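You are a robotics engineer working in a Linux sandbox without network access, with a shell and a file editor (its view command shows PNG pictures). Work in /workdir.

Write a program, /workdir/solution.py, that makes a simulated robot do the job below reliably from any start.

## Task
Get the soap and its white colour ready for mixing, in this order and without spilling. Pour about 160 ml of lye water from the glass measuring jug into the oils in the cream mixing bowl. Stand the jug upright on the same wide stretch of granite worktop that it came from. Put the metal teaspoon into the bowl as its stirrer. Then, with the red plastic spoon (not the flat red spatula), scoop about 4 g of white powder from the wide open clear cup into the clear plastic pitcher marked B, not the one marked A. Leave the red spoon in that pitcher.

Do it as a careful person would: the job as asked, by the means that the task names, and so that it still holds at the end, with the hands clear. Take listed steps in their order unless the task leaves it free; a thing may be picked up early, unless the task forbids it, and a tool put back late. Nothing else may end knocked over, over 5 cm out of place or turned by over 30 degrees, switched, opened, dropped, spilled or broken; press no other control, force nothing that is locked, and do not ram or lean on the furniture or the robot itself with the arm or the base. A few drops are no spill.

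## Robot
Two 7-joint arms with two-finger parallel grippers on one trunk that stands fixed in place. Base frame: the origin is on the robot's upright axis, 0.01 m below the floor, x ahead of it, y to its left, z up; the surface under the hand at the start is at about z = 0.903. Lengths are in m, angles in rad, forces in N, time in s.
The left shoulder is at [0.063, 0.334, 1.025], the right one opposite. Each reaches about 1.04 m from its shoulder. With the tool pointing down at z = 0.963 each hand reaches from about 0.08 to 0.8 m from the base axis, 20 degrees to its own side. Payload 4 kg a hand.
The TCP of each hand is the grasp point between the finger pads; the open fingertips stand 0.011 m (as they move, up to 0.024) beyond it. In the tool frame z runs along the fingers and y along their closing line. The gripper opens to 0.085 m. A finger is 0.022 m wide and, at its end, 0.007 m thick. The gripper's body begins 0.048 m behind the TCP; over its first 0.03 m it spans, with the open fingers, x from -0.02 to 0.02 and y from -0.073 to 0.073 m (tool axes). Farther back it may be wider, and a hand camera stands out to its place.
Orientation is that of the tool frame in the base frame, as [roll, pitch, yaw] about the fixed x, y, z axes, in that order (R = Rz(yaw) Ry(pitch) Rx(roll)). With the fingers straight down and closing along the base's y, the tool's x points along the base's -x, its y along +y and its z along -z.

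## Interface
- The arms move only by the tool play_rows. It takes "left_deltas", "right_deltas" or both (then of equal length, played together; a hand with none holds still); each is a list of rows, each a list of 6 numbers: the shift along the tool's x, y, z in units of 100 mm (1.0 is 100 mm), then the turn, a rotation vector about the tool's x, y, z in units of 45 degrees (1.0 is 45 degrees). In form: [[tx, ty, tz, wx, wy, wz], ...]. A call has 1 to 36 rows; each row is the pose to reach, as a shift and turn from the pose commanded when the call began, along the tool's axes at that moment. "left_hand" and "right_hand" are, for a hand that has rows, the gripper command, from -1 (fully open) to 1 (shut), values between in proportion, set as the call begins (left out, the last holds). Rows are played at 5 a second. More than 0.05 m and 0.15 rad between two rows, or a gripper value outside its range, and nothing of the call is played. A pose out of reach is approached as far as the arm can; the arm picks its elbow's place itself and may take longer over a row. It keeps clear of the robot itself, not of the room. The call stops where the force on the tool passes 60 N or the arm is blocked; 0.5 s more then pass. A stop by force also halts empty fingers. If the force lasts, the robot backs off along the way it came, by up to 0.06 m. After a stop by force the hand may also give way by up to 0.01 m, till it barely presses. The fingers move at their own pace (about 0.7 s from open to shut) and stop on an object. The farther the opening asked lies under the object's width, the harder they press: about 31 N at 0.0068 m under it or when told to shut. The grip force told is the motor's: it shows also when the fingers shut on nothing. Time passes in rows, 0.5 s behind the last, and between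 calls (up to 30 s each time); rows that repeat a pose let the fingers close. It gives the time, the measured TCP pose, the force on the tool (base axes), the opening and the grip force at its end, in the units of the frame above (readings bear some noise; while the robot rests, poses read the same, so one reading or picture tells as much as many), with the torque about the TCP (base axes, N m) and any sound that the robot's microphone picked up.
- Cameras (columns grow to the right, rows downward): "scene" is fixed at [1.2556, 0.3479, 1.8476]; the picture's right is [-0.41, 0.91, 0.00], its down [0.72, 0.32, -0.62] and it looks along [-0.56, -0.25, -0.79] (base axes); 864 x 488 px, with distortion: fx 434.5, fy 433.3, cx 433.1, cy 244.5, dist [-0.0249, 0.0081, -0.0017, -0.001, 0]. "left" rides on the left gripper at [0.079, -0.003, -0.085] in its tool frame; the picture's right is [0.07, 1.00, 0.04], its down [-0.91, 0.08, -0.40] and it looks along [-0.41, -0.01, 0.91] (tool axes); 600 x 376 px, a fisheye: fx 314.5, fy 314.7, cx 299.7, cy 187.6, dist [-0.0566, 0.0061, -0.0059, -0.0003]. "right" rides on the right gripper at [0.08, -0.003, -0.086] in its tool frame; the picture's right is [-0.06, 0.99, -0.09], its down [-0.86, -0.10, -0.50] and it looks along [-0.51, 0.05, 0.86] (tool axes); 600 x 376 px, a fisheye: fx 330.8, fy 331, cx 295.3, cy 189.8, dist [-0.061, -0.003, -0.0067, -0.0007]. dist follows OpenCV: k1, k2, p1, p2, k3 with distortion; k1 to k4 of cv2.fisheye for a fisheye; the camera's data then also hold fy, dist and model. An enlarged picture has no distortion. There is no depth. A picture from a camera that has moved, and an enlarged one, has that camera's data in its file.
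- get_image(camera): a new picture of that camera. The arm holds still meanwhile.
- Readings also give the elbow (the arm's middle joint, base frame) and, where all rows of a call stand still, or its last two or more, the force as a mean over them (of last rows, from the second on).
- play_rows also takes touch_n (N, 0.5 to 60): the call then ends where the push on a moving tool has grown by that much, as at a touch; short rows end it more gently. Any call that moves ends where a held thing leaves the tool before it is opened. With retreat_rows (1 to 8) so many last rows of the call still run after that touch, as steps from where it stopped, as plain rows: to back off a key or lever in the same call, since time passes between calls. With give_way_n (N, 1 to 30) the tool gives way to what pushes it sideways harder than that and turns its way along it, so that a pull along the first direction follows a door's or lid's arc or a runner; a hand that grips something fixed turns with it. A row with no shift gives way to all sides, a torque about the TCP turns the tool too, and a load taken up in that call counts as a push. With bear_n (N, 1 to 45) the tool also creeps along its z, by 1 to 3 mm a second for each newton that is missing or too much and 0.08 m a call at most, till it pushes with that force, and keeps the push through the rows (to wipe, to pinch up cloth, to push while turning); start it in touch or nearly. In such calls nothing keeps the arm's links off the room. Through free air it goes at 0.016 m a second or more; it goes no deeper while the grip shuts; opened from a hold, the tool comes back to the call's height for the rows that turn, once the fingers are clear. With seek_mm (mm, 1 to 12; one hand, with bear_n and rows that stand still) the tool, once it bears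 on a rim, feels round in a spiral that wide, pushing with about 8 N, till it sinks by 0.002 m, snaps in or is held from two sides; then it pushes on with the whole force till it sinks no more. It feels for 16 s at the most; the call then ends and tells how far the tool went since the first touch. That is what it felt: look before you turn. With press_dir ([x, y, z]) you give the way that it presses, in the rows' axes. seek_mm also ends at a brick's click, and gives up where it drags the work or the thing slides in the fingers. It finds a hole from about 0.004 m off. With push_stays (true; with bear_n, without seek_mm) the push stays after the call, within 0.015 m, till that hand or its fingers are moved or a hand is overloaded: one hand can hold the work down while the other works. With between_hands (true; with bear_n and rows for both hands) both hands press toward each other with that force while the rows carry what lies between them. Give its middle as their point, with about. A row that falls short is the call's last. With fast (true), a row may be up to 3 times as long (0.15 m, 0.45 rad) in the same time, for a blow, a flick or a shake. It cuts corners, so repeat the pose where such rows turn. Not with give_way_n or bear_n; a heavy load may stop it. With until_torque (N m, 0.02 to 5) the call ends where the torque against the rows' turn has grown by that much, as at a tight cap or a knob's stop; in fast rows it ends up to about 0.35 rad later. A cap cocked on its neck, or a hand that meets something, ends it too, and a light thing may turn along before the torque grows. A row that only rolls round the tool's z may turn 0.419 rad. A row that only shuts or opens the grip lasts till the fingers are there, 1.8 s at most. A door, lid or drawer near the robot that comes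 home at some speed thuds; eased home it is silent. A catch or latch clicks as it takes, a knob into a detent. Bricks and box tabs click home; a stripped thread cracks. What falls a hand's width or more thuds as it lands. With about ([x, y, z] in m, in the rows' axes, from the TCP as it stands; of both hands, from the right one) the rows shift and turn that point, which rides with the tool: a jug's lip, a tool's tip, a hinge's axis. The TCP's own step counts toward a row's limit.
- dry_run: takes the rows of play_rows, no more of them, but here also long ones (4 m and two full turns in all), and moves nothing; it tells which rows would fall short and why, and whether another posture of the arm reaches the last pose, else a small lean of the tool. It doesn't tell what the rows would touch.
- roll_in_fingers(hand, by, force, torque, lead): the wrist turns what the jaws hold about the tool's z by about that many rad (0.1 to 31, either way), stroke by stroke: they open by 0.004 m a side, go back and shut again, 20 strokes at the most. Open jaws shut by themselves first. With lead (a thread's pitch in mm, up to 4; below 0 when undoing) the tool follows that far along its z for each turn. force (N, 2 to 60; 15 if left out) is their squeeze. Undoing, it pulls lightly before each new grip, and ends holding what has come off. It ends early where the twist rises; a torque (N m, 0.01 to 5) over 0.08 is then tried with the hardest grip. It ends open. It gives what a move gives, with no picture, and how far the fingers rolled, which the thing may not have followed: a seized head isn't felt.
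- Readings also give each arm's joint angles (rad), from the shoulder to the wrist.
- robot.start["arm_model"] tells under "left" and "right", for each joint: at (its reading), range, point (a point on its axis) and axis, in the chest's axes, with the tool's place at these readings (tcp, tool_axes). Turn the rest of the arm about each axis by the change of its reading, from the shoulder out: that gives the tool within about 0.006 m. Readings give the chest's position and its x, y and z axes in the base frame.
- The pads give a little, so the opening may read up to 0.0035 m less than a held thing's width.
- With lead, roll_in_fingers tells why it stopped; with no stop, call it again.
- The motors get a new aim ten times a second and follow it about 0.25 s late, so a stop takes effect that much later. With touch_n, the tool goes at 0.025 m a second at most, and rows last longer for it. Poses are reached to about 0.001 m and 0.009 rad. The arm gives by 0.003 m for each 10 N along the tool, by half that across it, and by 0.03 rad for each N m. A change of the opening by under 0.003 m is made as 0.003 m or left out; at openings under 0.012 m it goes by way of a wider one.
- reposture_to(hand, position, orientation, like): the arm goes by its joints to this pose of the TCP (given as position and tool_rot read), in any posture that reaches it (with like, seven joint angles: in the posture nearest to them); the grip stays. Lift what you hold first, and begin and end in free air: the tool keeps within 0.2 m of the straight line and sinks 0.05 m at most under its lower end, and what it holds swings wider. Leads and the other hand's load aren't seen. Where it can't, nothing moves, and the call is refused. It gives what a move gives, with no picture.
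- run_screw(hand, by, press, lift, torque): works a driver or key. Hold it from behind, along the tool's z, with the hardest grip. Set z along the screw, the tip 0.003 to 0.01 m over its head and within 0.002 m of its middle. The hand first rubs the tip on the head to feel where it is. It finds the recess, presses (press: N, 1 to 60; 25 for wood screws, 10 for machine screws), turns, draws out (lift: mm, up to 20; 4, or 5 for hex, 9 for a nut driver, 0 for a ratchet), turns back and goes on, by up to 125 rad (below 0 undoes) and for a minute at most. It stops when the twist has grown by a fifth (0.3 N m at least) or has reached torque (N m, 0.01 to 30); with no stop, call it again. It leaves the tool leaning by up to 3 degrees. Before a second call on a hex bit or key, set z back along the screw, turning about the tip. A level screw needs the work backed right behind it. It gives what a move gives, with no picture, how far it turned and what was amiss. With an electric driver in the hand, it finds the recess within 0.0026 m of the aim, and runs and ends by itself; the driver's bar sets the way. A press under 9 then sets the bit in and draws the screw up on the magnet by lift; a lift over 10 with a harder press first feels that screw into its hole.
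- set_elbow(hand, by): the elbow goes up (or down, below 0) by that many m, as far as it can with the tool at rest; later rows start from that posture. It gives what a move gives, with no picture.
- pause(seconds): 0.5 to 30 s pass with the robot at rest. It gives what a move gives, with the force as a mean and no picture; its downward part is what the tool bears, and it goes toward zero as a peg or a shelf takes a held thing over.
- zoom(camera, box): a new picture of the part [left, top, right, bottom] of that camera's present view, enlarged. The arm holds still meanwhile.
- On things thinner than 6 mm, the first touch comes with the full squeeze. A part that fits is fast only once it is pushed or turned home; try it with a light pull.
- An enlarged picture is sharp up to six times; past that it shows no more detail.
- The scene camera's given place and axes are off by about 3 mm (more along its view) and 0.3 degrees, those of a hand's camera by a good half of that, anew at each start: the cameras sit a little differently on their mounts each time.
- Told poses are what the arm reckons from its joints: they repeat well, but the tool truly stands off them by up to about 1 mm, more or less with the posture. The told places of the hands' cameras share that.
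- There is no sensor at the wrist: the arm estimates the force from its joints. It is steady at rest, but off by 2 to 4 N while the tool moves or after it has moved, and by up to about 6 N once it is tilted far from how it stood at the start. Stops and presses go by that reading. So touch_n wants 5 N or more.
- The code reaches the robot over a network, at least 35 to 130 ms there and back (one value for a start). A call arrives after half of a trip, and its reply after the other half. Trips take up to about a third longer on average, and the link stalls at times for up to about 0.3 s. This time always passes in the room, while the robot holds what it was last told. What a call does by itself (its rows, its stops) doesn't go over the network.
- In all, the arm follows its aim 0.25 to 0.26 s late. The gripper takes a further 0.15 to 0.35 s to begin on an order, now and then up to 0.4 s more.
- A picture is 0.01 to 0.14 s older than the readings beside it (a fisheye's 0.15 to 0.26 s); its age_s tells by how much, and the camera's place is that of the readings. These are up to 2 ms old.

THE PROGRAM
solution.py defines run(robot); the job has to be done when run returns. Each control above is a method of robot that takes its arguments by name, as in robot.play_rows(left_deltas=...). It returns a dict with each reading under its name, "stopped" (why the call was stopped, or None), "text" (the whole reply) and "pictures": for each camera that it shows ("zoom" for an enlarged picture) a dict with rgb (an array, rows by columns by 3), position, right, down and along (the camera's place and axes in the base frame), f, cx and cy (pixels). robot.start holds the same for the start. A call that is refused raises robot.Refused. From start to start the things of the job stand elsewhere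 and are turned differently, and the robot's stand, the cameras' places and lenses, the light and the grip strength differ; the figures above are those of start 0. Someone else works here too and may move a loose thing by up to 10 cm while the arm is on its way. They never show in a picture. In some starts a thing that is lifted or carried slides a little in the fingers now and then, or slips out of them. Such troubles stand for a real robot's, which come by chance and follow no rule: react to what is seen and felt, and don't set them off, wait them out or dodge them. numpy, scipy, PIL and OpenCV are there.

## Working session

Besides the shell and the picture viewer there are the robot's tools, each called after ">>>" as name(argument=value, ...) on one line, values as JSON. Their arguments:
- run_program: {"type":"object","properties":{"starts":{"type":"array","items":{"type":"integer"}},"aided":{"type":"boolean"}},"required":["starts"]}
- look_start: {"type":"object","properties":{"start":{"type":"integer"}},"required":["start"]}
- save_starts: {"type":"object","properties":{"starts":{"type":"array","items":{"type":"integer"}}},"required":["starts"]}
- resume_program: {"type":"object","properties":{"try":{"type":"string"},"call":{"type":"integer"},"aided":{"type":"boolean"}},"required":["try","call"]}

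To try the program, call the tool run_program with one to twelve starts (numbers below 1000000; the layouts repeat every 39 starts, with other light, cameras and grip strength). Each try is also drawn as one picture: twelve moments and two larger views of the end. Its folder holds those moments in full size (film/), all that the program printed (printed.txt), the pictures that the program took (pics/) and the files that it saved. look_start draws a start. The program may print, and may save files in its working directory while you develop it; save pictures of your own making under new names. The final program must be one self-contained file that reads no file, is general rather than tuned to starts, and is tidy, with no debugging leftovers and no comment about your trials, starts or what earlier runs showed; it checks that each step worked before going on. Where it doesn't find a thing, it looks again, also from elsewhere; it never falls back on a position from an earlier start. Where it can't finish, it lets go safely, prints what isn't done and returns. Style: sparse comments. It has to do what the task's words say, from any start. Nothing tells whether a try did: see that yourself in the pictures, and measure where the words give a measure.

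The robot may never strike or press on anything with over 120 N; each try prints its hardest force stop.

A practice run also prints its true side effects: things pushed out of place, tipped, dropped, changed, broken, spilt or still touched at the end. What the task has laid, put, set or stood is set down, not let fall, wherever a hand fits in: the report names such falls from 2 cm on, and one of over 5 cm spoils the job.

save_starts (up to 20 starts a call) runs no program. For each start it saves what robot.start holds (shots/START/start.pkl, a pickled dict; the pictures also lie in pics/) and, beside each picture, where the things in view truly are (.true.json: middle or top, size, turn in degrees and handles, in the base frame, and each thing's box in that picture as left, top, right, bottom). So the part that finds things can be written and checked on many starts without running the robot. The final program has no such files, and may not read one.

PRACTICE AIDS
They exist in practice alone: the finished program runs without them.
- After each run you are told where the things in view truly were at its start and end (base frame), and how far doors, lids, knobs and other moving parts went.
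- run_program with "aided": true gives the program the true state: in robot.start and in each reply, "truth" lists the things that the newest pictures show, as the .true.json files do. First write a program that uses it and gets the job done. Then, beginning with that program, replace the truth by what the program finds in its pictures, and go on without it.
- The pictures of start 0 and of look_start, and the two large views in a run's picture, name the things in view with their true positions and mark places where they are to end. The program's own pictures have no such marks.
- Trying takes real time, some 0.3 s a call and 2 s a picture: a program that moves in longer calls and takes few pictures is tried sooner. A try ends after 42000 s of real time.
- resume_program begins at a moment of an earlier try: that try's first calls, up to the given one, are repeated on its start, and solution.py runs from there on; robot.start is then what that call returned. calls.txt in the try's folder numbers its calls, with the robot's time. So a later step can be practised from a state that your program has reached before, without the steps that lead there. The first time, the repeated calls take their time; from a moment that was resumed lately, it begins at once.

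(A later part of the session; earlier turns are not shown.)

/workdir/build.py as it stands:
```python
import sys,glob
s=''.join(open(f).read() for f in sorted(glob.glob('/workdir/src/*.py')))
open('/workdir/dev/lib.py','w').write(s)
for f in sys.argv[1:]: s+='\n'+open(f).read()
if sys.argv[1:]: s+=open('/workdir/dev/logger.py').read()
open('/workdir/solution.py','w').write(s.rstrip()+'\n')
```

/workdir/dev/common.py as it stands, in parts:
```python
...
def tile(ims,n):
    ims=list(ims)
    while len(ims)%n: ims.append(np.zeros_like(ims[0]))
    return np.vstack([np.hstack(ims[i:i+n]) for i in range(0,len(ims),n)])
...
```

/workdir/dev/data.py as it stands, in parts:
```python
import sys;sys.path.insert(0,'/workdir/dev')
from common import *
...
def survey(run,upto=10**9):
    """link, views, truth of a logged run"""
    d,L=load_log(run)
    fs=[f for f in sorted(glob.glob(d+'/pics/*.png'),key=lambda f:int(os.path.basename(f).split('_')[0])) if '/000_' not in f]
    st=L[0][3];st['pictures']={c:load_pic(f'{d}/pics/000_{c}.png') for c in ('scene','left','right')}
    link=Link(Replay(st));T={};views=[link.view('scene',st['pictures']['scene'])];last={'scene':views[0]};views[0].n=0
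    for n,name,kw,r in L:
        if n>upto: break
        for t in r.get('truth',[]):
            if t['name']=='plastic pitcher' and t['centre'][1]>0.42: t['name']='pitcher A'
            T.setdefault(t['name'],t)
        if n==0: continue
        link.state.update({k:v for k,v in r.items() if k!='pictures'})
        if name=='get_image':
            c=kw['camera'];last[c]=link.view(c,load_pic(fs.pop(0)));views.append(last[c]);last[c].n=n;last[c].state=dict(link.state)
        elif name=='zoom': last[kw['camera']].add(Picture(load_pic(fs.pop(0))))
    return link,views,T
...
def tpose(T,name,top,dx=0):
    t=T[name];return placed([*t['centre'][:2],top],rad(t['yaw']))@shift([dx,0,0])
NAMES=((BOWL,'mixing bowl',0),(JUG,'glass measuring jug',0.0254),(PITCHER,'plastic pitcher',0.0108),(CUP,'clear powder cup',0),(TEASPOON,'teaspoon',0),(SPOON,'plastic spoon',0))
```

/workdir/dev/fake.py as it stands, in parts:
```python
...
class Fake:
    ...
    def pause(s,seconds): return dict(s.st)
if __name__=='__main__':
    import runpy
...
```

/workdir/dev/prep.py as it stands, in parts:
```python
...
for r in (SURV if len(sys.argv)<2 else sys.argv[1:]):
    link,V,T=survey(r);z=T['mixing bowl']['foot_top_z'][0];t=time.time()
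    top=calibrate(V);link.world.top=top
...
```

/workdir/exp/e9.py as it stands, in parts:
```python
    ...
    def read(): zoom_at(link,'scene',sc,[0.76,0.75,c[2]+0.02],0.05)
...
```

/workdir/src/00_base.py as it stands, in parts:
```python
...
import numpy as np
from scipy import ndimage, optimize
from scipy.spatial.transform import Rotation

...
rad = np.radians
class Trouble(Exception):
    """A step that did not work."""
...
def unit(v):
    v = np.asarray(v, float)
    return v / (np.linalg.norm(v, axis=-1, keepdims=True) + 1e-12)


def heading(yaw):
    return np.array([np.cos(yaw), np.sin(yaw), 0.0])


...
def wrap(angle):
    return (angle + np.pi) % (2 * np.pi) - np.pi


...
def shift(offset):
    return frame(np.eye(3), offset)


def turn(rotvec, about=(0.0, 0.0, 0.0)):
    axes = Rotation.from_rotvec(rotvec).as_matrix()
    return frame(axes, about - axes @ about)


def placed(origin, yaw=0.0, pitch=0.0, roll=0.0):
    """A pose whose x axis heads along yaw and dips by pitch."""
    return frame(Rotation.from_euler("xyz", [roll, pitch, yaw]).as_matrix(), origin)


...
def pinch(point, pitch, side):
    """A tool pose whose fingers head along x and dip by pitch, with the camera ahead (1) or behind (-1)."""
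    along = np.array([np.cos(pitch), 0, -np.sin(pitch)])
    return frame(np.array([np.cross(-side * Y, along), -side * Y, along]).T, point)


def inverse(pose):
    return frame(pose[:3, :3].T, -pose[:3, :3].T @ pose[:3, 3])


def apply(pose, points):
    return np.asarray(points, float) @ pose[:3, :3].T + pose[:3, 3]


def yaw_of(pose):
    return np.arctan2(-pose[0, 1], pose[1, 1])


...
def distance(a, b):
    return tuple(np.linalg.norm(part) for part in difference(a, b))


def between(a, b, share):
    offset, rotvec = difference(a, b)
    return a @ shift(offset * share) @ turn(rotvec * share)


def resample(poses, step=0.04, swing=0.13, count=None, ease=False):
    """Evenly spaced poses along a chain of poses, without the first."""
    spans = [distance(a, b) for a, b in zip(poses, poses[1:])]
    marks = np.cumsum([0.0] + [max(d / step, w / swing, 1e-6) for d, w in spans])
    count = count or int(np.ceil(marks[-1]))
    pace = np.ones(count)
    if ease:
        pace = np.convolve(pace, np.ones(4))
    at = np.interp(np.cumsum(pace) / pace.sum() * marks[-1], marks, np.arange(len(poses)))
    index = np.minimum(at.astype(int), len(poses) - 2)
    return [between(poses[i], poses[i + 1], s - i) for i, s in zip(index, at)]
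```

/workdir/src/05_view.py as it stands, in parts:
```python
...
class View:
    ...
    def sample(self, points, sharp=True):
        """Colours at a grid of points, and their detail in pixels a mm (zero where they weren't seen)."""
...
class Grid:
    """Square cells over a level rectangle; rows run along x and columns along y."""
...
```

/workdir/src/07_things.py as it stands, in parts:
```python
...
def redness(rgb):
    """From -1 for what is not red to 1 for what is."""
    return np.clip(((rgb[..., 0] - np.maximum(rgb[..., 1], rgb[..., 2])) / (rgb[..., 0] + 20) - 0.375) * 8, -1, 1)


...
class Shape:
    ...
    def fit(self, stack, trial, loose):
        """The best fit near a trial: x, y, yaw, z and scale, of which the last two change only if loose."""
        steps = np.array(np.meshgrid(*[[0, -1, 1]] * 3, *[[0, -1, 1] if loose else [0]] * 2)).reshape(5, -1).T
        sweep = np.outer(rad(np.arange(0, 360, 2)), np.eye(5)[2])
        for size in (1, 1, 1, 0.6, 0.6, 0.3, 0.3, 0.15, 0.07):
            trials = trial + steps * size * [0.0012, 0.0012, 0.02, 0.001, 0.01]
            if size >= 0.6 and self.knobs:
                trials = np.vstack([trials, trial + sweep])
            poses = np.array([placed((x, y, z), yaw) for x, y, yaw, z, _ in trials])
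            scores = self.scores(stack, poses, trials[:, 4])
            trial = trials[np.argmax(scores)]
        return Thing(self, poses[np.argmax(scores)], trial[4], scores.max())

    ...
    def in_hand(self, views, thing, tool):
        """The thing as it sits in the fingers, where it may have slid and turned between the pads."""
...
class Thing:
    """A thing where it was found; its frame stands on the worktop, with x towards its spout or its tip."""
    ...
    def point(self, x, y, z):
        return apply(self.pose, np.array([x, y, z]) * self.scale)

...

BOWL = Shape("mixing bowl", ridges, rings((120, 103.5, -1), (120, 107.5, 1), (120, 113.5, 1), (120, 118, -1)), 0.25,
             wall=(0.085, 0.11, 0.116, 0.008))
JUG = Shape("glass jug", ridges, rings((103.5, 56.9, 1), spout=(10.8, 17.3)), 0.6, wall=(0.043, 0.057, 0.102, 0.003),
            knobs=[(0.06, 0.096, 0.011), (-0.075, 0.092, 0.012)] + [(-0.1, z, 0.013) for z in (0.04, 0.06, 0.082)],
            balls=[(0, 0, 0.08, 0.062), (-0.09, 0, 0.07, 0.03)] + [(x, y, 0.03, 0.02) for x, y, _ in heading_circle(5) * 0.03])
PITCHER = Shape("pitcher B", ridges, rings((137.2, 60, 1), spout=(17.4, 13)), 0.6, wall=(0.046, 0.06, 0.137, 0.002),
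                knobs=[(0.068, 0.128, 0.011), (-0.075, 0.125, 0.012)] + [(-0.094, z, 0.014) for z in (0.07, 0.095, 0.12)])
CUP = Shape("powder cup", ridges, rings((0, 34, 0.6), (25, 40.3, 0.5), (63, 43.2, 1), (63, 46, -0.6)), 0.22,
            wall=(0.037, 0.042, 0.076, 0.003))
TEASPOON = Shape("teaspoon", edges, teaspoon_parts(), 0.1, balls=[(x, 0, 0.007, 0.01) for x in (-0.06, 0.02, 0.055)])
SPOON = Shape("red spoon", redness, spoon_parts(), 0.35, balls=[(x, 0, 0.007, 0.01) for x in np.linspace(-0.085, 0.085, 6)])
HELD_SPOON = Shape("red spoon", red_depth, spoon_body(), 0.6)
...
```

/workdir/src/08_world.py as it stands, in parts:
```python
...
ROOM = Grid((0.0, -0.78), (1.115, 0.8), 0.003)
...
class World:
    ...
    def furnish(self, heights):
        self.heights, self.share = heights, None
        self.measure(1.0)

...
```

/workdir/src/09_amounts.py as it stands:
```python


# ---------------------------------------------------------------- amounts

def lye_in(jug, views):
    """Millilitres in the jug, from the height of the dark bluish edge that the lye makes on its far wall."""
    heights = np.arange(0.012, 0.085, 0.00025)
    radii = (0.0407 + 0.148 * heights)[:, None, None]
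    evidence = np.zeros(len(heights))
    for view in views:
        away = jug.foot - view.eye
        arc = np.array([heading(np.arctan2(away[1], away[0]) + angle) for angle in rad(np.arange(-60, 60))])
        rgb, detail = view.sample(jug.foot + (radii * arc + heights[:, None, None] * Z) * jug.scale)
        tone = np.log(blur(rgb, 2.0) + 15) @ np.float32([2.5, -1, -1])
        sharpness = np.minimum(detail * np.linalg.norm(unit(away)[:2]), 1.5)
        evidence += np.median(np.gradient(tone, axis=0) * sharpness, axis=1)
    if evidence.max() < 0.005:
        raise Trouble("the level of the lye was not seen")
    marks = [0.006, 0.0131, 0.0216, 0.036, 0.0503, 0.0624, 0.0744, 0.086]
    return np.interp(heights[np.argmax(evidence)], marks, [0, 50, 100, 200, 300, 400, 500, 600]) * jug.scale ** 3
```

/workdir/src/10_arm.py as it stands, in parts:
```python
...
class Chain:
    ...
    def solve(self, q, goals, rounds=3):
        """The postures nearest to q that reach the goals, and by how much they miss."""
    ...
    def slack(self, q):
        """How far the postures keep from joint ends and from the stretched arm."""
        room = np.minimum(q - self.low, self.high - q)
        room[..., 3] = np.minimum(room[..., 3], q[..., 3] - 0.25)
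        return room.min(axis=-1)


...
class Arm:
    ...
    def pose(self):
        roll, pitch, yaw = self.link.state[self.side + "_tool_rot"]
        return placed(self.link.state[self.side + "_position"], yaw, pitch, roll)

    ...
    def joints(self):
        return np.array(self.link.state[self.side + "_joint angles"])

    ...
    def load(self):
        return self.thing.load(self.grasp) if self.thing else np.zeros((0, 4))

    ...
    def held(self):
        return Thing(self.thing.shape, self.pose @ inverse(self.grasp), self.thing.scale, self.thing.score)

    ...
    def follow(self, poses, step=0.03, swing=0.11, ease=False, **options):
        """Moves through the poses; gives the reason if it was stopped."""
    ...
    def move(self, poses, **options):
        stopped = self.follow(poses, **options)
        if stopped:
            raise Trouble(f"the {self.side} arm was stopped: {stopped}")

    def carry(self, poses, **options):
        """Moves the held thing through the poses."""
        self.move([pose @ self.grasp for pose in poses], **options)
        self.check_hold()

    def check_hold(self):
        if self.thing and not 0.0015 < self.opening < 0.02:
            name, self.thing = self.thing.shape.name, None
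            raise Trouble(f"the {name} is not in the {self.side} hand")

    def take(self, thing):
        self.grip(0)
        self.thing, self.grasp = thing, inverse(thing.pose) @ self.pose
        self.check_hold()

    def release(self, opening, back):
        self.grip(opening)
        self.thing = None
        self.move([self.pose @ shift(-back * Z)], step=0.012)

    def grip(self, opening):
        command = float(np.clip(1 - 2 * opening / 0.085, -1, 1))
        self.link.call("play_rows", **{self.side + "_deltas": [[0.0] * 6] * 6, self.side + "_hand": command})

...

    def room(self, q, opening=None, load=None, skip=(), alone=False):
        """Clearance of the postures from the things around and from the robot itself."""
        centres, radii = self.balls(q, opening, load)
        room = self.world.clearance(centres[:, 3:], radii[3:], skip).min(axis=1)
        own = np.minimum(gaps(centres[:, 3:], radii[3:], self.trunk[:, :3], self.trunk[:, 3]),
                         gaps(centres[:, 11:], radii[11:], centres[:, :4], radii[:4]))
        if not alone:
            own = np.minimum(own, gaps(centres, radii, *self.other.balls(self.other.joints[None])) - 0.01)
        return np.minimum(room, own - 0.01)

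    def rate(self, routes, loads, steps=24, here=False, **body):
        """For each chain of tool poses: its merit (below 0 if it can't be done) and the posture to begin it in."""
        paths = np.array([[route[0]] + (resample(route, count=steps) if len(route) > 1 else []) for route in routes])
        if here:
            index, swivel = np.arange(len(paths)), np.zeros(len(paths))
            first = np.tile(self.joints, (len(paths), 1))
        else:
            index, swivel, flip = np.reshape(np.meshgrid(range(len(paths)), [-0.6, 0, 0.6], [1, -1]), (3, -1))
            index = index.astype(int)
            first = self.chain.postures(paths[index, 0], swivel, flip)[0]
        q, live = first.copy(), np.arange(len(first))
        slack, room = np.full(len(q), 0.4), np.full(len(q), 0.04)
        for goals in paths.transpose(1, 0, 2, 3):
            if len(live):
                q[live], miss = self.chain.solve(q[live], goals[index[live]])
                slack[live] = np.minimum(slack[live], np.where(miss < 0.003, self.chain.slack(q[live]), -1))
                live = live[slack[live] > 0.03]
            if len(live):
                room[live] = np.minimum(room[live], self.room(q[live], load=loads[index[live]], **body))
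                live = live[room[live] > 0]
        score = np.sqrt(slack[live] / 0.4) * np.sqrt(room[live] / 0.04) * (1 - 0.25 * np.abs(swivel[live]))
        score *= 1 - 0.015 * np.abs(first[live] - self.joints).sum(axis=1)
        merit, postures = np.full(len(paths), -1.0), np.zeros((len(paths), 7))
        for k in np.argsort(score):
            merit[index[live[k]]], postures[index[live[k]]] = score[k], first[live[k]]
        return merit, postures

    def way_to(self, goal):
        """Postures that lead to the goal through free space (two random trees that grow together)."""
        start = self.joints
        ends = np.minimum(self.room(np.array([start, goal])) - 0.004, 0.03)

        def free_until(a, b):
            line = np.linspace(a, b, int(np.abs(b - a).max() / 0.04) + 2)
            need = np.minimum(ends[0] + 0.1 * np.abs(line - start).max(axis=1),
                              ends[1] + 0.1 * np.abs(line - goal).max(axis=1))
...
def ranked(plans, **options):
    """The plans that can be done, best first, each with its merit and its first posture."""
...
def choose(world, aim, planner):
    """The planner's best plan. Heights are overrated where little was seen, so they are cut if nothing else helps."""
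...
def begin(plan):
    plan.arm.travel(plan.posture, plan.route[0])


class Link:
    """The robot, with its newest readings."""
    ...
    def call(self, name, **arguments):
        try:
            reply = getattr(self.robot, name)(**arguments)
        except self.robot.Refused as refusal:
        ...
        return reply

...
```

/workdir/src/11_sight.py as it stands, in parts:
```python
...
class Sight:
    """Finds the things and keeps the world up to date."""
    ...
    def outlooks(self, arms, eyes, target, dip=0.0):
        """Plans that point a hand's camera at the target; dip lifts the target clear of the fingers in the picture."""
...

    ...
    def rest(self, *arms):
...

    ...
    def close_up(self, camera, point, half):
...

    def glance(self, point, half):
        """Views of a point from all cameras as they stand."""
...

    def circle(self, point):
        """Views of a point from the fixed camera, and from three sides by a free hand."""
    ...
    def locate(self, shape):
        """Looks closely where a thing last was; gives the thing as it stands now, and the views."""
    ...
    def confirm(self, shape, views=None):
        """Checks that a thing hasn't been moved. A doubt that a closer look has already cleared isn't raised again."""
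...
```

```bash
cd /workdir && cat > src/12_job.py <<'E'


# ---------------------------------------------------------------- the steps

class Step:
    """A part of the job. After trouble its attempt can be made again, and goes on from where it got to."""

    spoons = ()

    def __init__(self, sight):
        self.sight, self.link, self.world, self.things = sight, sight.link, sight.world, sight.things

    @property
    def holder(self):
        return next((arm for arm in self.link.arms if arm.thing), None)

    def regard(self, arm, shape, views):
        """Corrects the arm's grasp by how the thing is seen to sit in the fingers."""
        seen = shape.in_hand(views, arm.held, arm.pose)
        if seen.score > 0.7 * shape.least:
            arm.grasp = inverse(seen.pose) @ arm.pose

    def picks(self, spoon, spot, pitch, arms):
        """Plans to take a lying spoon by its handle, with the fingertips just over the worktop."""
        plans = []
        for side, lean, roll in itertools.product((1, -1), (0, 10, -10, 22, -22), (0, 9, -9, 16, -16)):
            tips = turn(rad(roll) * X) @ pinch((spot, 0, 0), rad(pitch + lean), side)
            grasp = shift((0.001 + 0.011 * abs(tips[2, 0]) + 0.01 * abs(tips[2, 1])) * Z) @ tips @ shift(-0.0232 * Z)
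            plans += [Plan(arm=arm, grasp=grasp, weight=0.95 ** abs(lean) * 0.9 ** abs(roll),
                           route=[shift(z * Z) @ spoon.pose @ grasp for z in (0.07, 0.01, 0.12)]) for arm in arms]
        return ranked(plans, steps=6, opening=0.028, trust=4)

    def pick(self, plan, spoon):
        arm, goal = plan.arm, spoon.pose @ plan.grasp
        arm.grip(0.028)
        begin(plan)
        arm.move([shift(0.03 * Z) @ goal], step=0.015)
        self.sight.confirm(spoon.shape)
        arm.move([shift(0.006 * Z) @ goal], step=0.005, touch_n=12)
        touched = arm.follow([shift(-0.007 * Z) @ goal], step=0.001, touch_n=5)
        rise = arm.pose[2, 3] + 0.001 - 0.01 * abs(goal[2, 1]) - goal[2, 3]
        arm.move([shift(np.clip(rise if touched else 0, -0.003, 0.003) * Z) @ goal])
        arm.take(spoon)
        arm.carry([shift(0.12 * Z) @ spoon.pose], step=0.015, ease=True)


class Lye(Step):
    goal = "pour 160 ml of lye water into the bowl and stand the jug back"
    spoons = (TEASPOON, SPOON)
    AMOUNT = 160
    CARRIED = 18

    def __init__(self, sight):
        super().__init__(sight)
        self.at_first, self.last_tilt = None, None

    @staticmethod
    def tilt_for(jug, kept):
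        """The tilt in degrees at which the jug keeps so many millilitres."""
        return np.interp(kept / jug.scale ** 3, [0, 38, 59, 82, 110, 142, 177, 215, 300, 430],
                         [85, 69, 66, 63, 60, 57, 54, 51, 45, 36])

    def tipped(self, yaw, tilt):
        """The jug's pose with its lip over the middle of the bowl."""
        bowl = self.things[BOWL]
        height = np.interp(tilt, [0, 25, 45, 60, 80], [0.245, 0.225, 0.195, 0.17, 0.15]) * bowl.scale
        lip = placed(bowl.foot - 0.02 * heading(yaw) + height * Z, yaw, rad(tilt))
        return lip @ shift(np.array([-0.064, 0, -0.103]) * bowl.scale)

    def plans(self, jug, tilt):
        ways = []
        for swing, lift in itertools.product(rad(np.arange(-210, 211, 15)), (0.14, 0.29)):
            yaw, raised = yaw_of(jug.pose) + swing, shift(lift * Z) @ jug.pose
            over = self.tipped(yaw, self.CARRIED)
            middle = [placed(raised[:3, 3] + share * (over - raised)[:3, 3] * (1, 1, 0), yaw - (1 - share) * swing,
                             rad(self.CARRIED) * min(1, 2 * share)) for share in (0.25, 0.5, 0.75)]
            ways.append((yaw, [raised, *middle, over], (1 - 0.07 * abs(swing)) * (0.14 / lift) ** 2))
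        plans = []
        for wall, side, lean in itertools.product((1, -1), (-1, 1), (0, -15, 15, -30)):
            # The fingers pinch the middle of a flat of the wall, beside the spout.
            spot = np.array([0, wall * 0.054, 0.088]) * jug.scale
            grasp = turn(wall * rad(100.5 - 90) * Z) @ turn(-wall * rad(8) * X, spot) @ pinch(spot, rad(90 + lean), side)
            for (yaw, way, weight), arm in itertools.product(ways, self.link.arms):
                if np.linalg.norm(arm.chain.shoulder - jug.foot) < 0.7:
                    poses = [jug.pose, *way, self.tipped(yaw, 40), self.tipped(yaw, tilt + 5)]
                    plans.append(Plan(arm=arm, yaw=yaw, way=way, load=jug.load(grasp), weight=weight * 0.985 ** abs(lean),
                                      route=[jug.pose @ grasp @ shift(-0.07 * Z)] + [pose @ grasp for pose in poses]))
        return ranked(plans, opening=0.036, skip=(JUG,), trust=4)

    def attempt(self):
        for _ in range(4):
            jug, views = self.sight.locate(JUG)
            kept = lye_in(jug, views)
            self.at_first = self.at_first or kept
            if self.at_first - kept > 0.92 * self.AMOUNT:
                print(f"Poured about {self.at_first - kept:.0f} ml.")
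                return
            tilt = self.tilt_for(jug, self.at_first - self.AMOUNT)
            if self.last_tilt:
                tilt += np.clip(self.last_tilt - self.tilt_for(jug, kept), 0, 5)
            self.sight.locate(BOWL)
            self.sight.rest()
            self.pour(choose(self.world, "pour from the jug", lambda: self.plans(jug, tilt)), jug, tilt)
        raise Trouble("too little lye water came out")

    def pour(self, plan, jug, tilt):
        arm = plan.arm
        arm.grip(0.036)
        begin(plan)
        arm.move([plan.route[1] @ shift(-0.045 * Z)])
        self.sight.confirm(JUG)
        arm.move([plan.route[1]], step=0.005, touch_n=10)
        arm.take(jug)
        try:
            arm.carry(plan.way[:1], step=0.012, ease=True)
            self.regard(arm, JUG, self.sight.glance(arm.held.middle, 0.13))
            arm.carry(plan.way, step=0.02, swing=0.1, ease=True)
            views = self.sight.glance(self.things[BOWL].middle, 0.22)
            self.regard(arm, JUG, views)
            self.sight.confirm(BOWL, views)
            self.tip(arm, plan.yaw, (self.CARRIED, 25, 38), 0.05)
            self.tip(arm, plan.yaw, np.linspace(40, tilt, 4), 0.025)
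            self.link.call("pause", seconds=2.0)
            self.last_tilt = tilt
            self.tip(arm, plan.yaw, (45, 25, self.CARRIED), 0.1)
            self.link.call("pause", seconds=1.5)
        finally:
            arm.check_hold()
            if arm.thing:
                self.stand(arm, plan.way, jug)

    def tip(self, arm, yaw, tilts, swing):
        arm.carry([self.tipped(yaw, tilt) for tilt in tilts], step=0.02, swing=swing, ease=True)

    def stand(self, arm, way, jug):
        """Takes the jug back the way it came, and lowers it till the worktop bears it."""
        reached = np.argmin([np.dot(distance(arm.held.pose, pose), (1, 0.2)) for pose in way])
        arm.carry(way[reached::-1], step=0.025, swing=0.12, ease=True)
        arm.carry([shift(0.04 * Z) @ jug.pose], step=0.015, ease=True)
        self.regard(arm, JUG, self.sight.glance(arm.held.middle, 0.13))
        arm.carry([shift(0.025 * Z) @ jug.pose], step=0.01, swing=0.05)
        arm.follow([shift(-0.012 * Z) @ jug.pose @ arm.grasp], step=0.0015, touch_n=7)
        arm.release(0.036, 0.07)


class Stirrer(Step):
    goal = "put the teaspoon into the bowl"
    spoons = (TEASPOON, SPOON)

    def puts(self, arm, spoon, grasp):
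        """Plans to lean the teaspoon against the bowl's wall, with its tip on the bottom."""
        bowl, plans = self.things[BOWL], []
        for yaw in rad(np.arange(0, 360, 20)):
            tip = placed(bowl.foot + 0.005 * heading(yaw) + 0.007 * Z, yaw, rad(45))
            tool = tip @ shift(np.array([-0.068, 0, -0.0095]) * spoon.scale) @ grasp
            inwards = 0.02 * heading(yaw)
            plans.append(Plan(arm=arm, load=spoon.load(grasp)[1:2],
                              route=[shift(0.16 * Z + inwards) @ tool, shift(0.03 * Z + inwards) @ tool, tool,
                                     tool @ shift(-0.08 * Z)]))
        return ranked(plans, steps=12, opening=0.022, trust=4)

    def fetches(self, spoon):
        picks = self.picks(spoon, -0.03, 82, self.link.arms)
        return list(itertools.islice((plan for plan in picks if self.puts(plan.arm, spoon, plan.grasp)), 1))

    def attempt(self):
        self.sight.locate(BOWL)
        if not self.holder:
            spoon, _ = self.sight.locate(TEASPOON)
            self.sight.rest()
            self.pick(choose(self.world, "take the teaspoon", lambda: self.fetches(spoon)), spoon)
        arm = self.holder
        self.sight.rest(arm.other)
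        plan = choose(self.world, "put the teaspoon into the bowl", lambda: self.puts(arm, arm.thing, arm.grasp))
        begin(plan)
        self.sight.confirm(BOWL)
        arm.move(plan.route[1:2], step=0.015)
        arm.check_hold()
        arm.follow(plan.route[2:3], step=0.004, touch_n=8)
        arm.release(0.022, 0.08)
        self.sight.circle(self.things[BOWL].point(0, 0, 0.06))


class Colour(Step):
    goal = "scoop 4 g of white powder into pitcher B and leave the red spoon in it"
    spoons = (SPOON,)
    AMOUNT = 4.0
    SHOWN = (20, 105, 20)

    def __init__(self, sight):
        super().__init__(sight)
        self.grams, self.deeper = 0.0, 0.0

    def at(self, vessel, yaw, ahead, z, pitch, roll=0):
        """The spoon's pose with its tip so many mm ahead of a vessel's axis and over the worktop."""
        vessel = self.things[vessel]
        tip = placed(vessel.foot + (ahead * heading(yaw) + z * Z) * vessel.scale / 1000, yaw, rad(pitch), rad(roll))
        return tip @ inverse(placed(np.array([0.0962, 0, 0.012]) * vessel.scale, pitch=rad(-2.5)))

    def end_grasp(self, side):
        """The tool in line with the spoon, with the pads on the flats of the handle's end."""
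        return pinch((0.0085 - 0.0965 * self.things[CUP].scale, 0, 0.002), rad(-2.5), 1) @ turn(side * rad(90) * Z)

    def stroke(self, yaw, depth):
        """The spoon's way through the powder, from skimming it (depth 0) to sweeping the cup's bottom (1)."""
        skim = np.array([(0, 45, 62), (15, 16, 62), (22, 18, 56), (26, 26, 50)])
        sweep = np.array([(-10, 45, 68), (-5, 7, 68), (16, 9, 56), (26, 17, 50)])
        keys = [(0, 105, 45), *(skim + depth * (sweep - skim)), (27, 40, 39), (27, 62, 25), self.SHOWN]
        return [self.at(CUP, yaw, *key) for key in keys]

    def crossing(self, yaw, swing, height):
        """The spoon's way from over the cup to over the pitcher."""
        first, last = self.at(CUP, yaw, 20, height, 25), self.at(PITCHER, yaw + swing, 15, height, 25)
        cup, pitcher = self.things[CUP].foot, self.things[PITCHER].foot
        middle = [shift(share * (pitcher - cup)) @ turn(share * swing * Z, cup) @ first for share in (0.25, 0.5, 0.75)]
        return [first, *middle, last, self.at(PITCHER, yaw + swing, 15, 165, 30)]

    def emptying(self, yaw, roll):
        return [self.at(PITCHER, yaw, 20, 110, 38, angle) for angle in (0, roll / 2, roll)]

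    def rounds(self, arm, grasp):
        """Plans for a scoop, the way to the pitcher and the turn that empties the spoon there."""
        def rated(plans, steps):
            for plan in plans:
                plan.arm, plan.grasp, plan.load = arm, grasp, self.things[SPOON].load(grasp)
                plan.route = [pose @ grasp for pose in plan.poses]
            return ranked(plans, steps=steps, opening=0.004, skip=(CUP,), trust=4)

        yaws = rad(np.arange(0, 360, 12))
        scoops = rated([Plan(yaw=yaw, poses=self.stroke(yaw, 1)) for yaw in yaws], 8)
        turns = rated([Plan(yaw=yaw, roll=roll, poses=self.emptying(yaw, roll)) for yaw in yaws for roll in (120, -120)], 6)
        plans = []
        for scoop, over, height in itertools.product(scoops[:12], turns[:20], (190, 310)):
            swing = wrap(over.yaw - scoop.yaw)
            way = self.crossing(scoop.yaw, swing, height)
            plans.append(Plan(yaw=scoop.yaw, roll=over.roll, way=way, turn=over.poses, weight=(1 - 0.1 * abs(swing)) * 190 / height,
                              poses=scoop.poses[-1:] + scoop.poses + way + over.poses))
        return rated(plans, 36)

    def fetches(self, spoon):
        plans = []
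        for giver in self.link.arms:
            for pick in self.picks(spoon, 0.005, 90, [giver])[:1]:
                plans += [Plan(pick=pick, side=side, merit=pick.merit * plan.merit) for side in (1, -1)
                          for plan in self.rounds(giver.other, self.end_grasp(side))[:1]]
        return sorted(plans, key=lambda plan: -plan.merit)

    def hand_over(self, giver):
        """Passes the spoon to the other hand, which takes it by its end."""
        taker = giver.other
        grasp = choose(self.world, "scoop", lambda: sorted(
            (plan for side in (1, -1) for plan in self.rounds(taker, self.end_grasp(side))), key=lambda plan: -plan.merit)).grasp
        places = [placed(np.array([x, y, self.world.top + z]) * giver.mirror, rad(yaw) * giver.mirror[1], rad(pitch))
                  for x, y, z, yaw, pitch in itertools.product((0.33, 0.43), (0.02, 0.14), (0.2, 0.32), (60, 80, 100), (15, 35))]

        def takes(place):
            return Plan(arm=taker, place=place, route=[place @ grasp @ shift(z * Z) for z in (-0.07, 0.01, -0.12)])

        def offers():
            reached = ranked([takes(place) for place in places], steps=4, opening=0.03, alone=True)
            return ranked([Plan(arm=giver, weight=plan.merit, route=[plan.place @ giver.grasp @ shift(z * Z) for z in (0, -0.06)])
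                           for plan in reached], steps=2)

        begin(choose(self.world, "offer the red spoon", offers))
        taker.grip(0.03)
        begin(choose(self.world, "take over the red spoon", lambda: ranked([takes(giver.held.pose)], steps=4, alone=True)))
        self.regard(giver, HELD_SPOON, self.sight.glance(giver.held.middle, 0.14))
        taker.move(takes(giver.held.pose).route[:1] + [giver.held.pose @ grasp], step=0.015, ease=True)
        taker.take(giver.held)
        giver.release(0.03, 0.06)
        taker.carry([taker.held.pose @ shift(-0.12 * X)])

    def watch(self, arm):
        """Views of the spoon's bowl: by the hand that holds it, from straight above by the other, and the fixed one."""
        spoon, watcher = arm.held, arm.other
        target = spoon.point(0.076, 0, 0.009)
        if watcher.opening < 0.08:
            watcher.grip(0.085)
        plans = []
        for lean, away in itertools.product([(0, 0), (0.2, 0), (0, 0.2), (0, -0.2), (0, 0.5), (0, -0.5)], (0.3, 0.38)):
            eye = target + away * spoon.pose[:3, :3] @ unit((*lean, 1))
            plans += [Plan(**vars(plan), weight=0.02 ** np.hypot(*lean)) for plan in self.sight.outlooks([watcher], [eye], target, 0.15)]
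        begin(choose(self.world, "look at the red spoon", lambda: ranked(plans)))
        views = [self.sight.close_up(camera, target, half) for camera, half in ((arm.side, 0.05), (watcher.side, 0.09), ("scene", 0.14))]
        self.sight.rest(watcher)
        return views

    def spoonful(self, arm):
        plan = choose(self.world, "scoop", lambda: self.rounds(arm, arm.grasp))
        begin(plan)
        self.regard(arm, HELD_SPOON, self.watch(arm))
        wanted = self.AMOUNT - self.grams
        stroke = self.stroke(plan.yaw, np.clip((wanted - 1) / 3 + self.deeper, -0.3, 1.1))
        arm.carry(stroke[-1:])
        empty = self.sight.close_up(arm.side, arm.held.point(0.076, 0, 0.009), 0.05)
        arm.carry(stroke[:1])
        self.sight.confirm(CUP)
        arm.carry(stroke[1:2], step=0.02)
        arm.carry(stroke[2:], step=0.008, swing=0.04, ease=True)
        heap = powder_on(arm.held, empty, *self.watch(arm)[:2])
        self.deeper = np.clip(self.deeper + 0.25 * (min(wanted, 3) - heap), -0.5, 1)
        if heap > wanted + 0.6:
            arm.carry([self.at(CUP, plan.yaw, 12, 55, 50, roll) for roll in (0, plan.roll / 2, plan.roll, plan.roll / 2, 0)] + stroke[:1])
        elif heap > 0.2:
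            arm.carry(plan.way, step=0.025, swing=0.08, ease=True)
            self.sight.confirm(PITCHER)
            arm.carry(plan.turn, step=0.02, ease=True)
            self.grams += heap
            self.deeper += 0.12 * heap
            arm.carry(plan.turn[::-1] + plan.way[-1:])

    def leaves(self, arm):
        """Plans to lean the spoon against the pitcher's rim, with its tip in the far corner."""
        plans = []
        for yaw in rad(np.arange(0, 360, 12)):
            route = [self.at(PITCHER, yaw, *key) @ arm.grasp for key in ((20, 165, 45), (28, 60, 62), (34, 7, 58))]
            beside = abs(wrap(yaw + np.pi - yaw_of(self.things[PITCHER].pose))) > rad(50)
            plans.append(Plan(arm=arm, load=arm.load[:0], weight=1 if beside else 0.4, route=route + [route[-1] @ shift(-0.06 * Z)]))
        return ranked(plans, steps=12, opening=0.016, trust=4)

    def attempt(self):
        self.sight.locate(CUP)
        self.sight.locate(PITCHER)
        if not self.holder:
            spoon, _ = self.sight.locate(SPOON)
            self.sight.rest()
            self.pick(choose(self.world, "take the red spoon", lambda: self.fetches(spoon)).pick, spoon)
        self.sight.rest(self.holder.other)
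        if self.holder.grasp[0, 2] < 0.7:
            self.hand_over(self.holder)
        arm = self.holder
        self.sight.rest(arm.other)
        for _ in range(8):
            if self.grams < self.AMOUNT - 0.5:
                self.spoonful(arm)
        if self.grams < self.AMOUNT - 1:
            raise Trouble("too little powder came up")
        plan = choose(self.world, "leave the red spoon in the pitcher", lambda: self.leaves(arm))
        begin(plan)
        self.sight.confirm(PITCHER)
        arm.move(plan.route[1:2], step=0.015, swing=0.06)
        arm.follow(plan.route[2:3], step=0.004, touch_n=6)
        arm.release(0.016, 0.06)
        print(f"Scooped about {self.grams:.1f} g.")
        self.sight.circle(self.things[PITCHER].point(0, 0, 0.08))


def carry_out(step, tries=6):
    """Attempts a step till it is done; tells whether it is."""
    lost = not step.things
    for _ in range(tries):
        try:
            for arm in step.link.arms:
                arm.withdraw()
            if lost:
                step.sight.survey(step.spoons)
                lost = False
            step.attempt()
            return True
        except Trouble as trouble:
            print(f"Trouble: {trouble}.")
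            lost = lost or isinstance(trouble, Lost)
    return False


def run(robot):
    sight = Sight(Link(robot))
    steps = [Lye(sight), Stirrer(sight), Colour(sight)]
    while steps and carry_out(steps[0]):
        steps.pop(0)
    sight.rest()
    for step in steps:
        print(f"Not done: {step.goal}.")
E
cat >> src/09_amounts.py <<'E'


def powder_on(spoon, empty, side, above):
    """Grams on the spoon."""
    grid = Grid((-0.02, -0.013), (0.02, 0.013), 0.0004)
    inside = ((grid.xy / (0.0185, 0.0115)) ** 2).sum(axis=2) < 1
    rgb, _ = above.sample(apply(spoon.pose, (grid.at(0.009) + 0.076 * X) * spoon.scale))
    covered = np.mean(redness(rgb)[inside] < -0.5)
    return 5.2 * covered ** 1.35
E
python3 - <<'E'
s=open('/workdir/src/10_arm.py').read()
s=s.replace('''    def way_to(self, goal):''','''    def withdraw(self):
        """Backs out of a tight place, step by step the way that gains the most room."""
        if self.opening < 0.0015 or (self.opening < 0.012 and not self.thing):
            self.thing = None
            self.grip(0.028)
        for _ in range(6):
            if self.room(self.joints[None])[0] > 0.02:
                return
            poses = np.array([shift(0.03 * unit(Z - share * (Z + self.pose[:3, 2]))) @ self.pose for share in (1, 0.5, 0)])
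            q, miss = self.chain.solve(np.tile(self.joints, (3, 1)), poses)
            room = np.where((miss < 0.002) & (self.chain.slack(q) > 0.02), self.room(q), -1)
            if room.max() == -1:
                return
            self.follow([poses[np.argmax(room)]], step=0.015)

    def way_to(self, goal):''')
open('/workdir/src/10_arm.py','w').write(s)
s=open('/workdir/src/07_things.py').read()
s=s.replace("[0.0012, 0.0012, 0.02, 0.001, 0.01]","[0.0012, 0.0012, 0 if self.wall and not self.knobs else 0.02, 0.001, 0.01]")
open('/workdir/src/07_things.py','w').write(s)
E
python3 build.py
cat > dev/plantest.py <<'E'
# offline planning on true layouts
import sys;sys.path.insert(0,'/workdir/dev')
from data import *
from fake import Fake
from multiprocessing import Pool
cv2.setNumThreads(1)
def setup(n):
    f=Fake(n);link=Link(f);W=link.world;T={}
    for c in ['scene','left','right']:
        for t in json.load(open(f'/workdir/shots/{n}/pics/000_{c}.true.json'))['things']:
            if not (t['name']=='plastic pitcher' and t['centre'][1]>0.42): T.setdefault(t['name'],t)
    top=W.top=T['mixing bowl']['foot_top_z'][0];s=T['mixing bowl']['size'][0]/0.235
    W.things.update({sh:Thing(sh,tpose(T,nm,top,dx*s),s,1) for sh,nm,dx in NAMES if nm in T})
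    if os.path.exists(f'/workdir/cache/h{n}.npy'): H=np.load(f'/workdir/cache/h{n}.npy');tag='*'
    else:
        H=np.zeros(ROOM.shape,np.float32);tag=' '
        if 'wooden soap mould' in T:
            p=apply(inverse(tpose(T,'wooden soap mould',top)),ROOM.at(top));H[(abs(p[...,0])<0.145)&(abs(p[...,1])<0.06)]=0.13
    W.furnish(H);S=Sight(link);S.rest();return S,tag
def one(n):
    S,tag=setup(n);W=S.world;out='%2d%s'%(n,tag);D=np.degrees
    def tr(f):
        t=time.time()
        try: r=f()
        except (Trouble,KeyError) as e: r='XXXX '+(str(e)[:40] if isinstance(e,Trouble) else 'unseen')
        return ' | %s%s %.0fs'%(r,'' if W.share==1 else ' SHARE%.1f'%W.share,time.time()-t)
    def a():
        p=choose(W,'pour',lambda:Lye(S).plans(W.things[JUG],59));g=inverse(W.things[JUG].pose)@p.route[1]
        return '%s %.2f yaw%4.0f lean%3.0f cam%2.0f'%(p.arm.side[0],p.merit,D(wrap(p.yaw)),D(np.arcsin(g[0,2])),g[0,0])
    def b():
        st=Stirrer(S);p=choose(W,'tea',lambda:st.fetches(W.things[TEASPOON]));q=st.puts(p.arm,W.things[TEASPOON],p.grasp)[0]
        return '%s %.2f w%.2f put %.2f'%(p.arm.side[0],p.merit,p.weight,q.merit)
    def c():
        st=Colour(S);p=choose(W,'red',lambda:st.fetches(W.things[SPOON]));t=p.pick.arm.other;t.thing=W.things[SPOON];t.grasp=st.end_grasp(p.side);l=st.leaves(t)
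        return '%s %.2f w%.2f round %.2f leave %.2f'%(p.pick.arm.side[0],p.pick.merit,p.pick.weight,p.merit/p.pick.merit,l[0].merit if l else -1)
    for k in sys.argv[1]: out+=tr({'a':a,'b':b,'c':c}[k])
    return out
if __name__=='__main__':
    with Pool(2) as p:
        for o in p.imap(one,[int(x) for x in sys.argv[2:]] or range(39)): print(o,flush=True)
E
export OPENBLAS_NUM_THREADS=1; time python3 dev/plantest.py abc 0 1 2 3
```

```text
multiprocessing.pool.RemoteTraceback: 
"""
Traceback (most recent call last):
  File "/workdir/dev/plantest.py", line 36, in one
    for k in sys.argv[1]: out+=tr({'a':a,'b':b,'c':c}[k])
                               ~~^^^^^^^^^^^^^^^^^^^^^^^^
  File "/workdir/dev/plantest.py", line 24, in tr
    try: r=f()
           ~^^
  File "/workdir/dev/plantest.py", line 28, in a
    p=choose(W,'pour',lambda:Lye(S).plans(W.things[JUG],59));g=inverse(W.things[JUG].pose)@p.route[1]
  File "/workdir/dev/lib.py", line 1010, in choose
    plans = planner()
  File "/workdir/dev/plantest.py", line 28, in <lambda>
    p=choose(W,'pour',lambda:Lye(S).plans(W.things[JUG],59));g=inverse(W.things[JUG].pose)@p.route[1]
                             ~~~~~~~~~~~~^^^^^^^^^^^^^^^^^^
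  File "/workdir/dev/lib.py", line 1275, in plans
    return ranked(plans, opening=0.036, skip=(JUG,), trust=4)
  File "/workdir/dev/lib.py", line 1001, in ranked
    for plan, merit, posture in zip(own, *arm.rate([plan.route for plan in own], loads, **options)):
                                          ~~~~~~~~^^^^^^^^^^^^^^^^^^^^^^^^^^^^^^^^^^^^^^^^^^^^^^^^
  File "/workdir/dev/lib.py", line 927, in rate
    room[live] = np.minimum(room[live], self.room(q[live], load=loads[index[live]], **body))
                                        ~~~~~~~~~^^^^^^^^^^^^^^^^^^^^^^^^^^^^^^^^^^^^^^^^^^
TypeError: Arm.room() got an unexpected keyword argument 'trust'
"""

The above exception was the direct cause of the following exception:

Traceback (most recent call last):
  File "/workdir/dev/plantest.py", line 40, in <module>
    for o in p.imap(one,[int(x) for x in sys.argv[2:]] or range(39)): print(o,flush=True)
             ~~~~~~^^^^^^^^^^^^^^^^^^^^^^^^^^^^^^^^^^^^^^^^^^^^^^^^^
TypeError: Arm.room() got an unexpected keyword argument 'trust'

real	0m2.068s
user	0m3.618s
sys	0m0.140s
```

```bash
cd /workdir && python3 - <<'E'
s=open('src/10_arm.py').read()
s=s.replace('skip=(), alone=False):','skip=(), trust=1, alone=False):').replace('radii[3:], skip).min','radii[3:], skip, trust).min')
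s=s.replace('paths = np.array([[route[0]] + (resample(route, count=steps) if len(route) > 1 else []) for route in routes])','paths = np.array([[route[0], *resample(route, count=steps)] if len(route) > 1 else route for route in routes])')
open('src/10_arm.py','w').write(s)
s=open('src/00_base.py').read()
a=s.index('def between')
s=s[:a]+'''def resample(poses, step=0.04, swing=0.13, count=None, ease=False):
    """Evenly spaced poses along a chain of poses, without the first."""
    poses = np.array(poses)
    turns = Rotation.from_matrix(poses[:, :3, :3])
    spans = np.maximum(np.linalg.norm(np.diff(poses[:, :3, 3], axis=0), axis=1) / step,
                       (turns[:-1].inv() * turns[1:]).magnitude() / swing)
    marks = np.r_[0, np.cumsum(spans + 1e-6)]
    pace = np.convolve(np.ones(count or int(np.ceil(marks[-1]))), np.ones(4 if ease else 1))
    at = np.cumsum(pace) / pace.sum() * marks[-1]
    path = np.tile(np.eye(4), (len(at), 1, 1))
    path[:, :3, :3] = Slerp(marks, turns)(at).as_matrix()
    path[:, :3, 3] = np.transpose([np.interp(at, marks, poses[:, k, 3]) for k in range(3)])
    return path
'''
s=s.replace('import Rotation','import Rotation, Slerp').replace('import ndimage, optimize','import ndimage')
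open('src/00_base.py','w').write(s)
E
python3 build.py; export OPENBLAS_NUM_THREADS=1; time timeout 560 python3 dev/plantest.py abc 2>&1 | tail -45
```

```text
 0* | XXXX there is no way to pour SHARE0.6 2s | r 0.91 w1.00 put 0.95 0s | r 0.21 w0.60 round 0.52 leave 0.76 1s
 1* | r 0.90 yaw -75 lean  1 cam 1 2s | l 0.56 w0.60 put 0.37 0s | l 0.93 w1.00 round 0.67 leave 0.67 4s
 2* | r 0.95 yaw-114 lean  1 cam-1 2s | l 0.64 w1.00 put 0.94 0s | l 0.94 w1.00 round 0.57 leave 0.89 3s
 3  | r 0.95 yaw 126 lean  1 cam-1 2s | l 0.95 w1.00 put 0.95 0s | l 0.95 w1.00 round 0.65 leave 0.33 2s
 4  | r 0.95 yaw 125 lean  1 cam-1 2s | l 0.97 w1.00 put 0.95 0s | r 0.88 w1.00 round 0.67 leave 0.89 4s
 5* | r 0.83 yaw -65 lean  1 cam 1 2s | l 0.17 w0.39 put 0.94 0s | r 0.80 w1.00 round 0.53 leave 0.88 3s
 6  | r 0.89 yaw -73 lean  1 cam 1 2s | l 0.94 w1.00 put 0.94 0s | l 0.95 w1.00 round 0.61 leave 0.90 3s
 7* | l 0.50 yaw  95 lean  1 cam 1 2s | l 0.90 w1.00 put 0.95 0s | l 0.94 w1.00 round 0.48 leave 0.84 2s
 8  | r 0.90 yaw -79 lean  1 cam 1 2s | l 0.96 w1.00 put 0.94 0s | l 0.94 w1.00 round 0.68 leave 0.57 3s
 9* | r 0.69 yaw 162 lean  1 cam 1 2s | l 0.30 w0.60 put 0.37 SHARE0.8 1s | l 0.88 w1.00 round 0.67 leave 0.76 3s
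10  | r 0.94 yaw-141 lean  1 cam-1 2s | l 0.94 w1.00 put 0.94 0s | l 0.94 w1.00 round 0.67 leave 0.89 3s
11* | r 0.64 yaw 124 lean  1 cam-1 1s | l 0.94 w1.00 put 0.93 0s | l 0.92 w1.00 round 0.68 leave 0.87 3s
12  | r 0.93 yaw 169 lean  1 cam-1 3s | l 0.30 w0.60 put 0.37 0s | l 0.94 w1.00 round 0.63 leave 0.87 3s
13* | r 0.70 yaw 150 lean  1 cam-1 1s | l 0.94 w1.00 put 0.94 0s | l 0.93 w1.00 round 0.67 leave 0.36 2s
14* | r 0.88 yaw-161 lean  1 cam-1 3s | l 0.94 w1.00 put 0.95 0s | r 0.43 w0.60 round 0.52 leave 0.88 2s
15  | r 0.92 yaw -65 lean  1 cam 1 2s | l 0.95 w1.00 put 0.94 0s | r 0.60 w1.00 round 0.64 leave 0.81 4s
16* | r 0.21 yaw-108 lean  1 cam-1 1s | l 0.69 w1.00 put 0.95 0s | r 0.94 w1.00 round 0.50 leave 0.89 2s
17* | r 0.54 yaw -90 lean-13 cam-1 2s | l 0.64 w1.00 put 0.43 0s | l 0.93 w1.00 round 0.67 leave 0.73 3s
18  | r 0.95 yaw-179 lean  1 cam-1 3s | l 0.58 w1.00 put 0.95 0s | r 0.05 w0.06 round 0.56 leave 0.89 3s
19* | r 0.82 yaw -59 lean  1 cam 1 3s | l 0.29 w1.00 put 0.95 0s | r 0.94 w1.00 round 0.48 leave 0.92 2s
20* | r 0.96 yaw 177 lean  1 cam-1 3s | l 0.91 w1.00 put 0.94 0s | l 0.31 w0.39 round 0.65 leave 0.89 3s
21  | r 0.95 yaw -64 lean  1 cam 1 2s | l 0.65 w1.00 put 0.94 0s | r 0.94 w1.00 round 0.65 leave 0.91 2s
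22  | r 0.88 yaw-116 lean  1 cam-1 2s | l 0.78 w1.00 put 0.94 0s | l 0.94 w1.00 round 0.70 leave 0.86 3s
23  | r 0.94 yaw 134 lean  1 cam-1 2s | l 0.43 w1.00 put 0.95 0s | l 0.93 w1.00 round 0.65 leave 0.35 3s
24* | r 0.86 yaw -72 lean  1 cam 1 4s | l 0.73 w1.00 put 0.94 0s | l 0.27 w0.32 round 0.63 leave 0.34 3s
25  | r 0.60 yaw 135 lean-13 cam-1 1s | l 0.92 w1.00 put 0.93 0s | r 0.96 w1.00 round 0.67 leave 0.90 3s
26  | r 0.72 yaw-122 lean  1 cam-1 2s | r 0.55 w0.60 put 0.32 0s | l 0.66 w1.00 round 0.68 leave 0.85 3s
27  | r 0.92 yaw -62 lean  1 cam 1 2s | l 0.94 w1.00 put 0.94 0s | l 0.94 w1.00 round 0.69 leave 0.88 3s
28  | r 0.93 yaw-141 lean  1 cam-1 2s | l 0.75 w1.00 put 0.94 0s | l 0.93 w1.00 round 0.69 leave 0.90 3s
29  | XXXX there is no way to pour SHARE0.6 4s | l 0.85 w1.00 put 0.95 0s | l 0.63 w1.00 round 0.71 leave 0.90 2s
30  | r 0.80 yaw-135 lean  1 cam-1 3s | r 0.93 w1.00 put 0.95 0s | l 0.88 w1.00 round 0.68 leave 0.88 3s
31  | r 0.96 yaw-180 lean  1 cam-1 2s | r 0.93 w1.00 put 0.94 0s | l 0.96 w1.00 round 0.64 leave 0.16 3s
32  | l 0.85 yaw  73 lean  1 cam-1 3s | l 0.59 w1.00 put 0.95 0s | l 0.93 w1.00 round 0.67 leave 0.86 2s
33  | r 0.97 yaw-166 lean  1 cam-1 2s | l 0.95 w1.00 put 0.95 0s | r 0.48 w1.00 round 0.46 leave 0.81 2s
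34  | r 0.86 yaw 139 lean  1 cam 1 2s | l 0.87 w1.00 put 0.95 0s | l 0.94 w1.00 round 0.72 leave 0.88 2s
35  | r 0.74 yaw 142 lean  1 cam 1 2s | r 0.94 w1.00 put 0.94 0s | l 0.81 w1.00 round 0.65 leave 0.86 2s
36  | r 0.96 yaw-131 lean  1 cam-1 2s | r 0.89 w1.00 put 0.95 0s | l 0.93 w1.00 round 0.61 leave 0.86 3s
37  | r 0.81 yaw-155 lean  1 cam 1 2s | l 0.94 w1.00 put 0.94 0s | l 0.95 w1.00 round 0.66 leave 0.87 3s
38  | r 0.78 yaw 134 lean  1 cam 1 2s | l 0.94 w1.00 put 0.95 0s | l 0.84 w1.00 round 0.23 leave 0.88 2s
real	1m41.980s
user	3m15.524s
sys	0m3.104s
```

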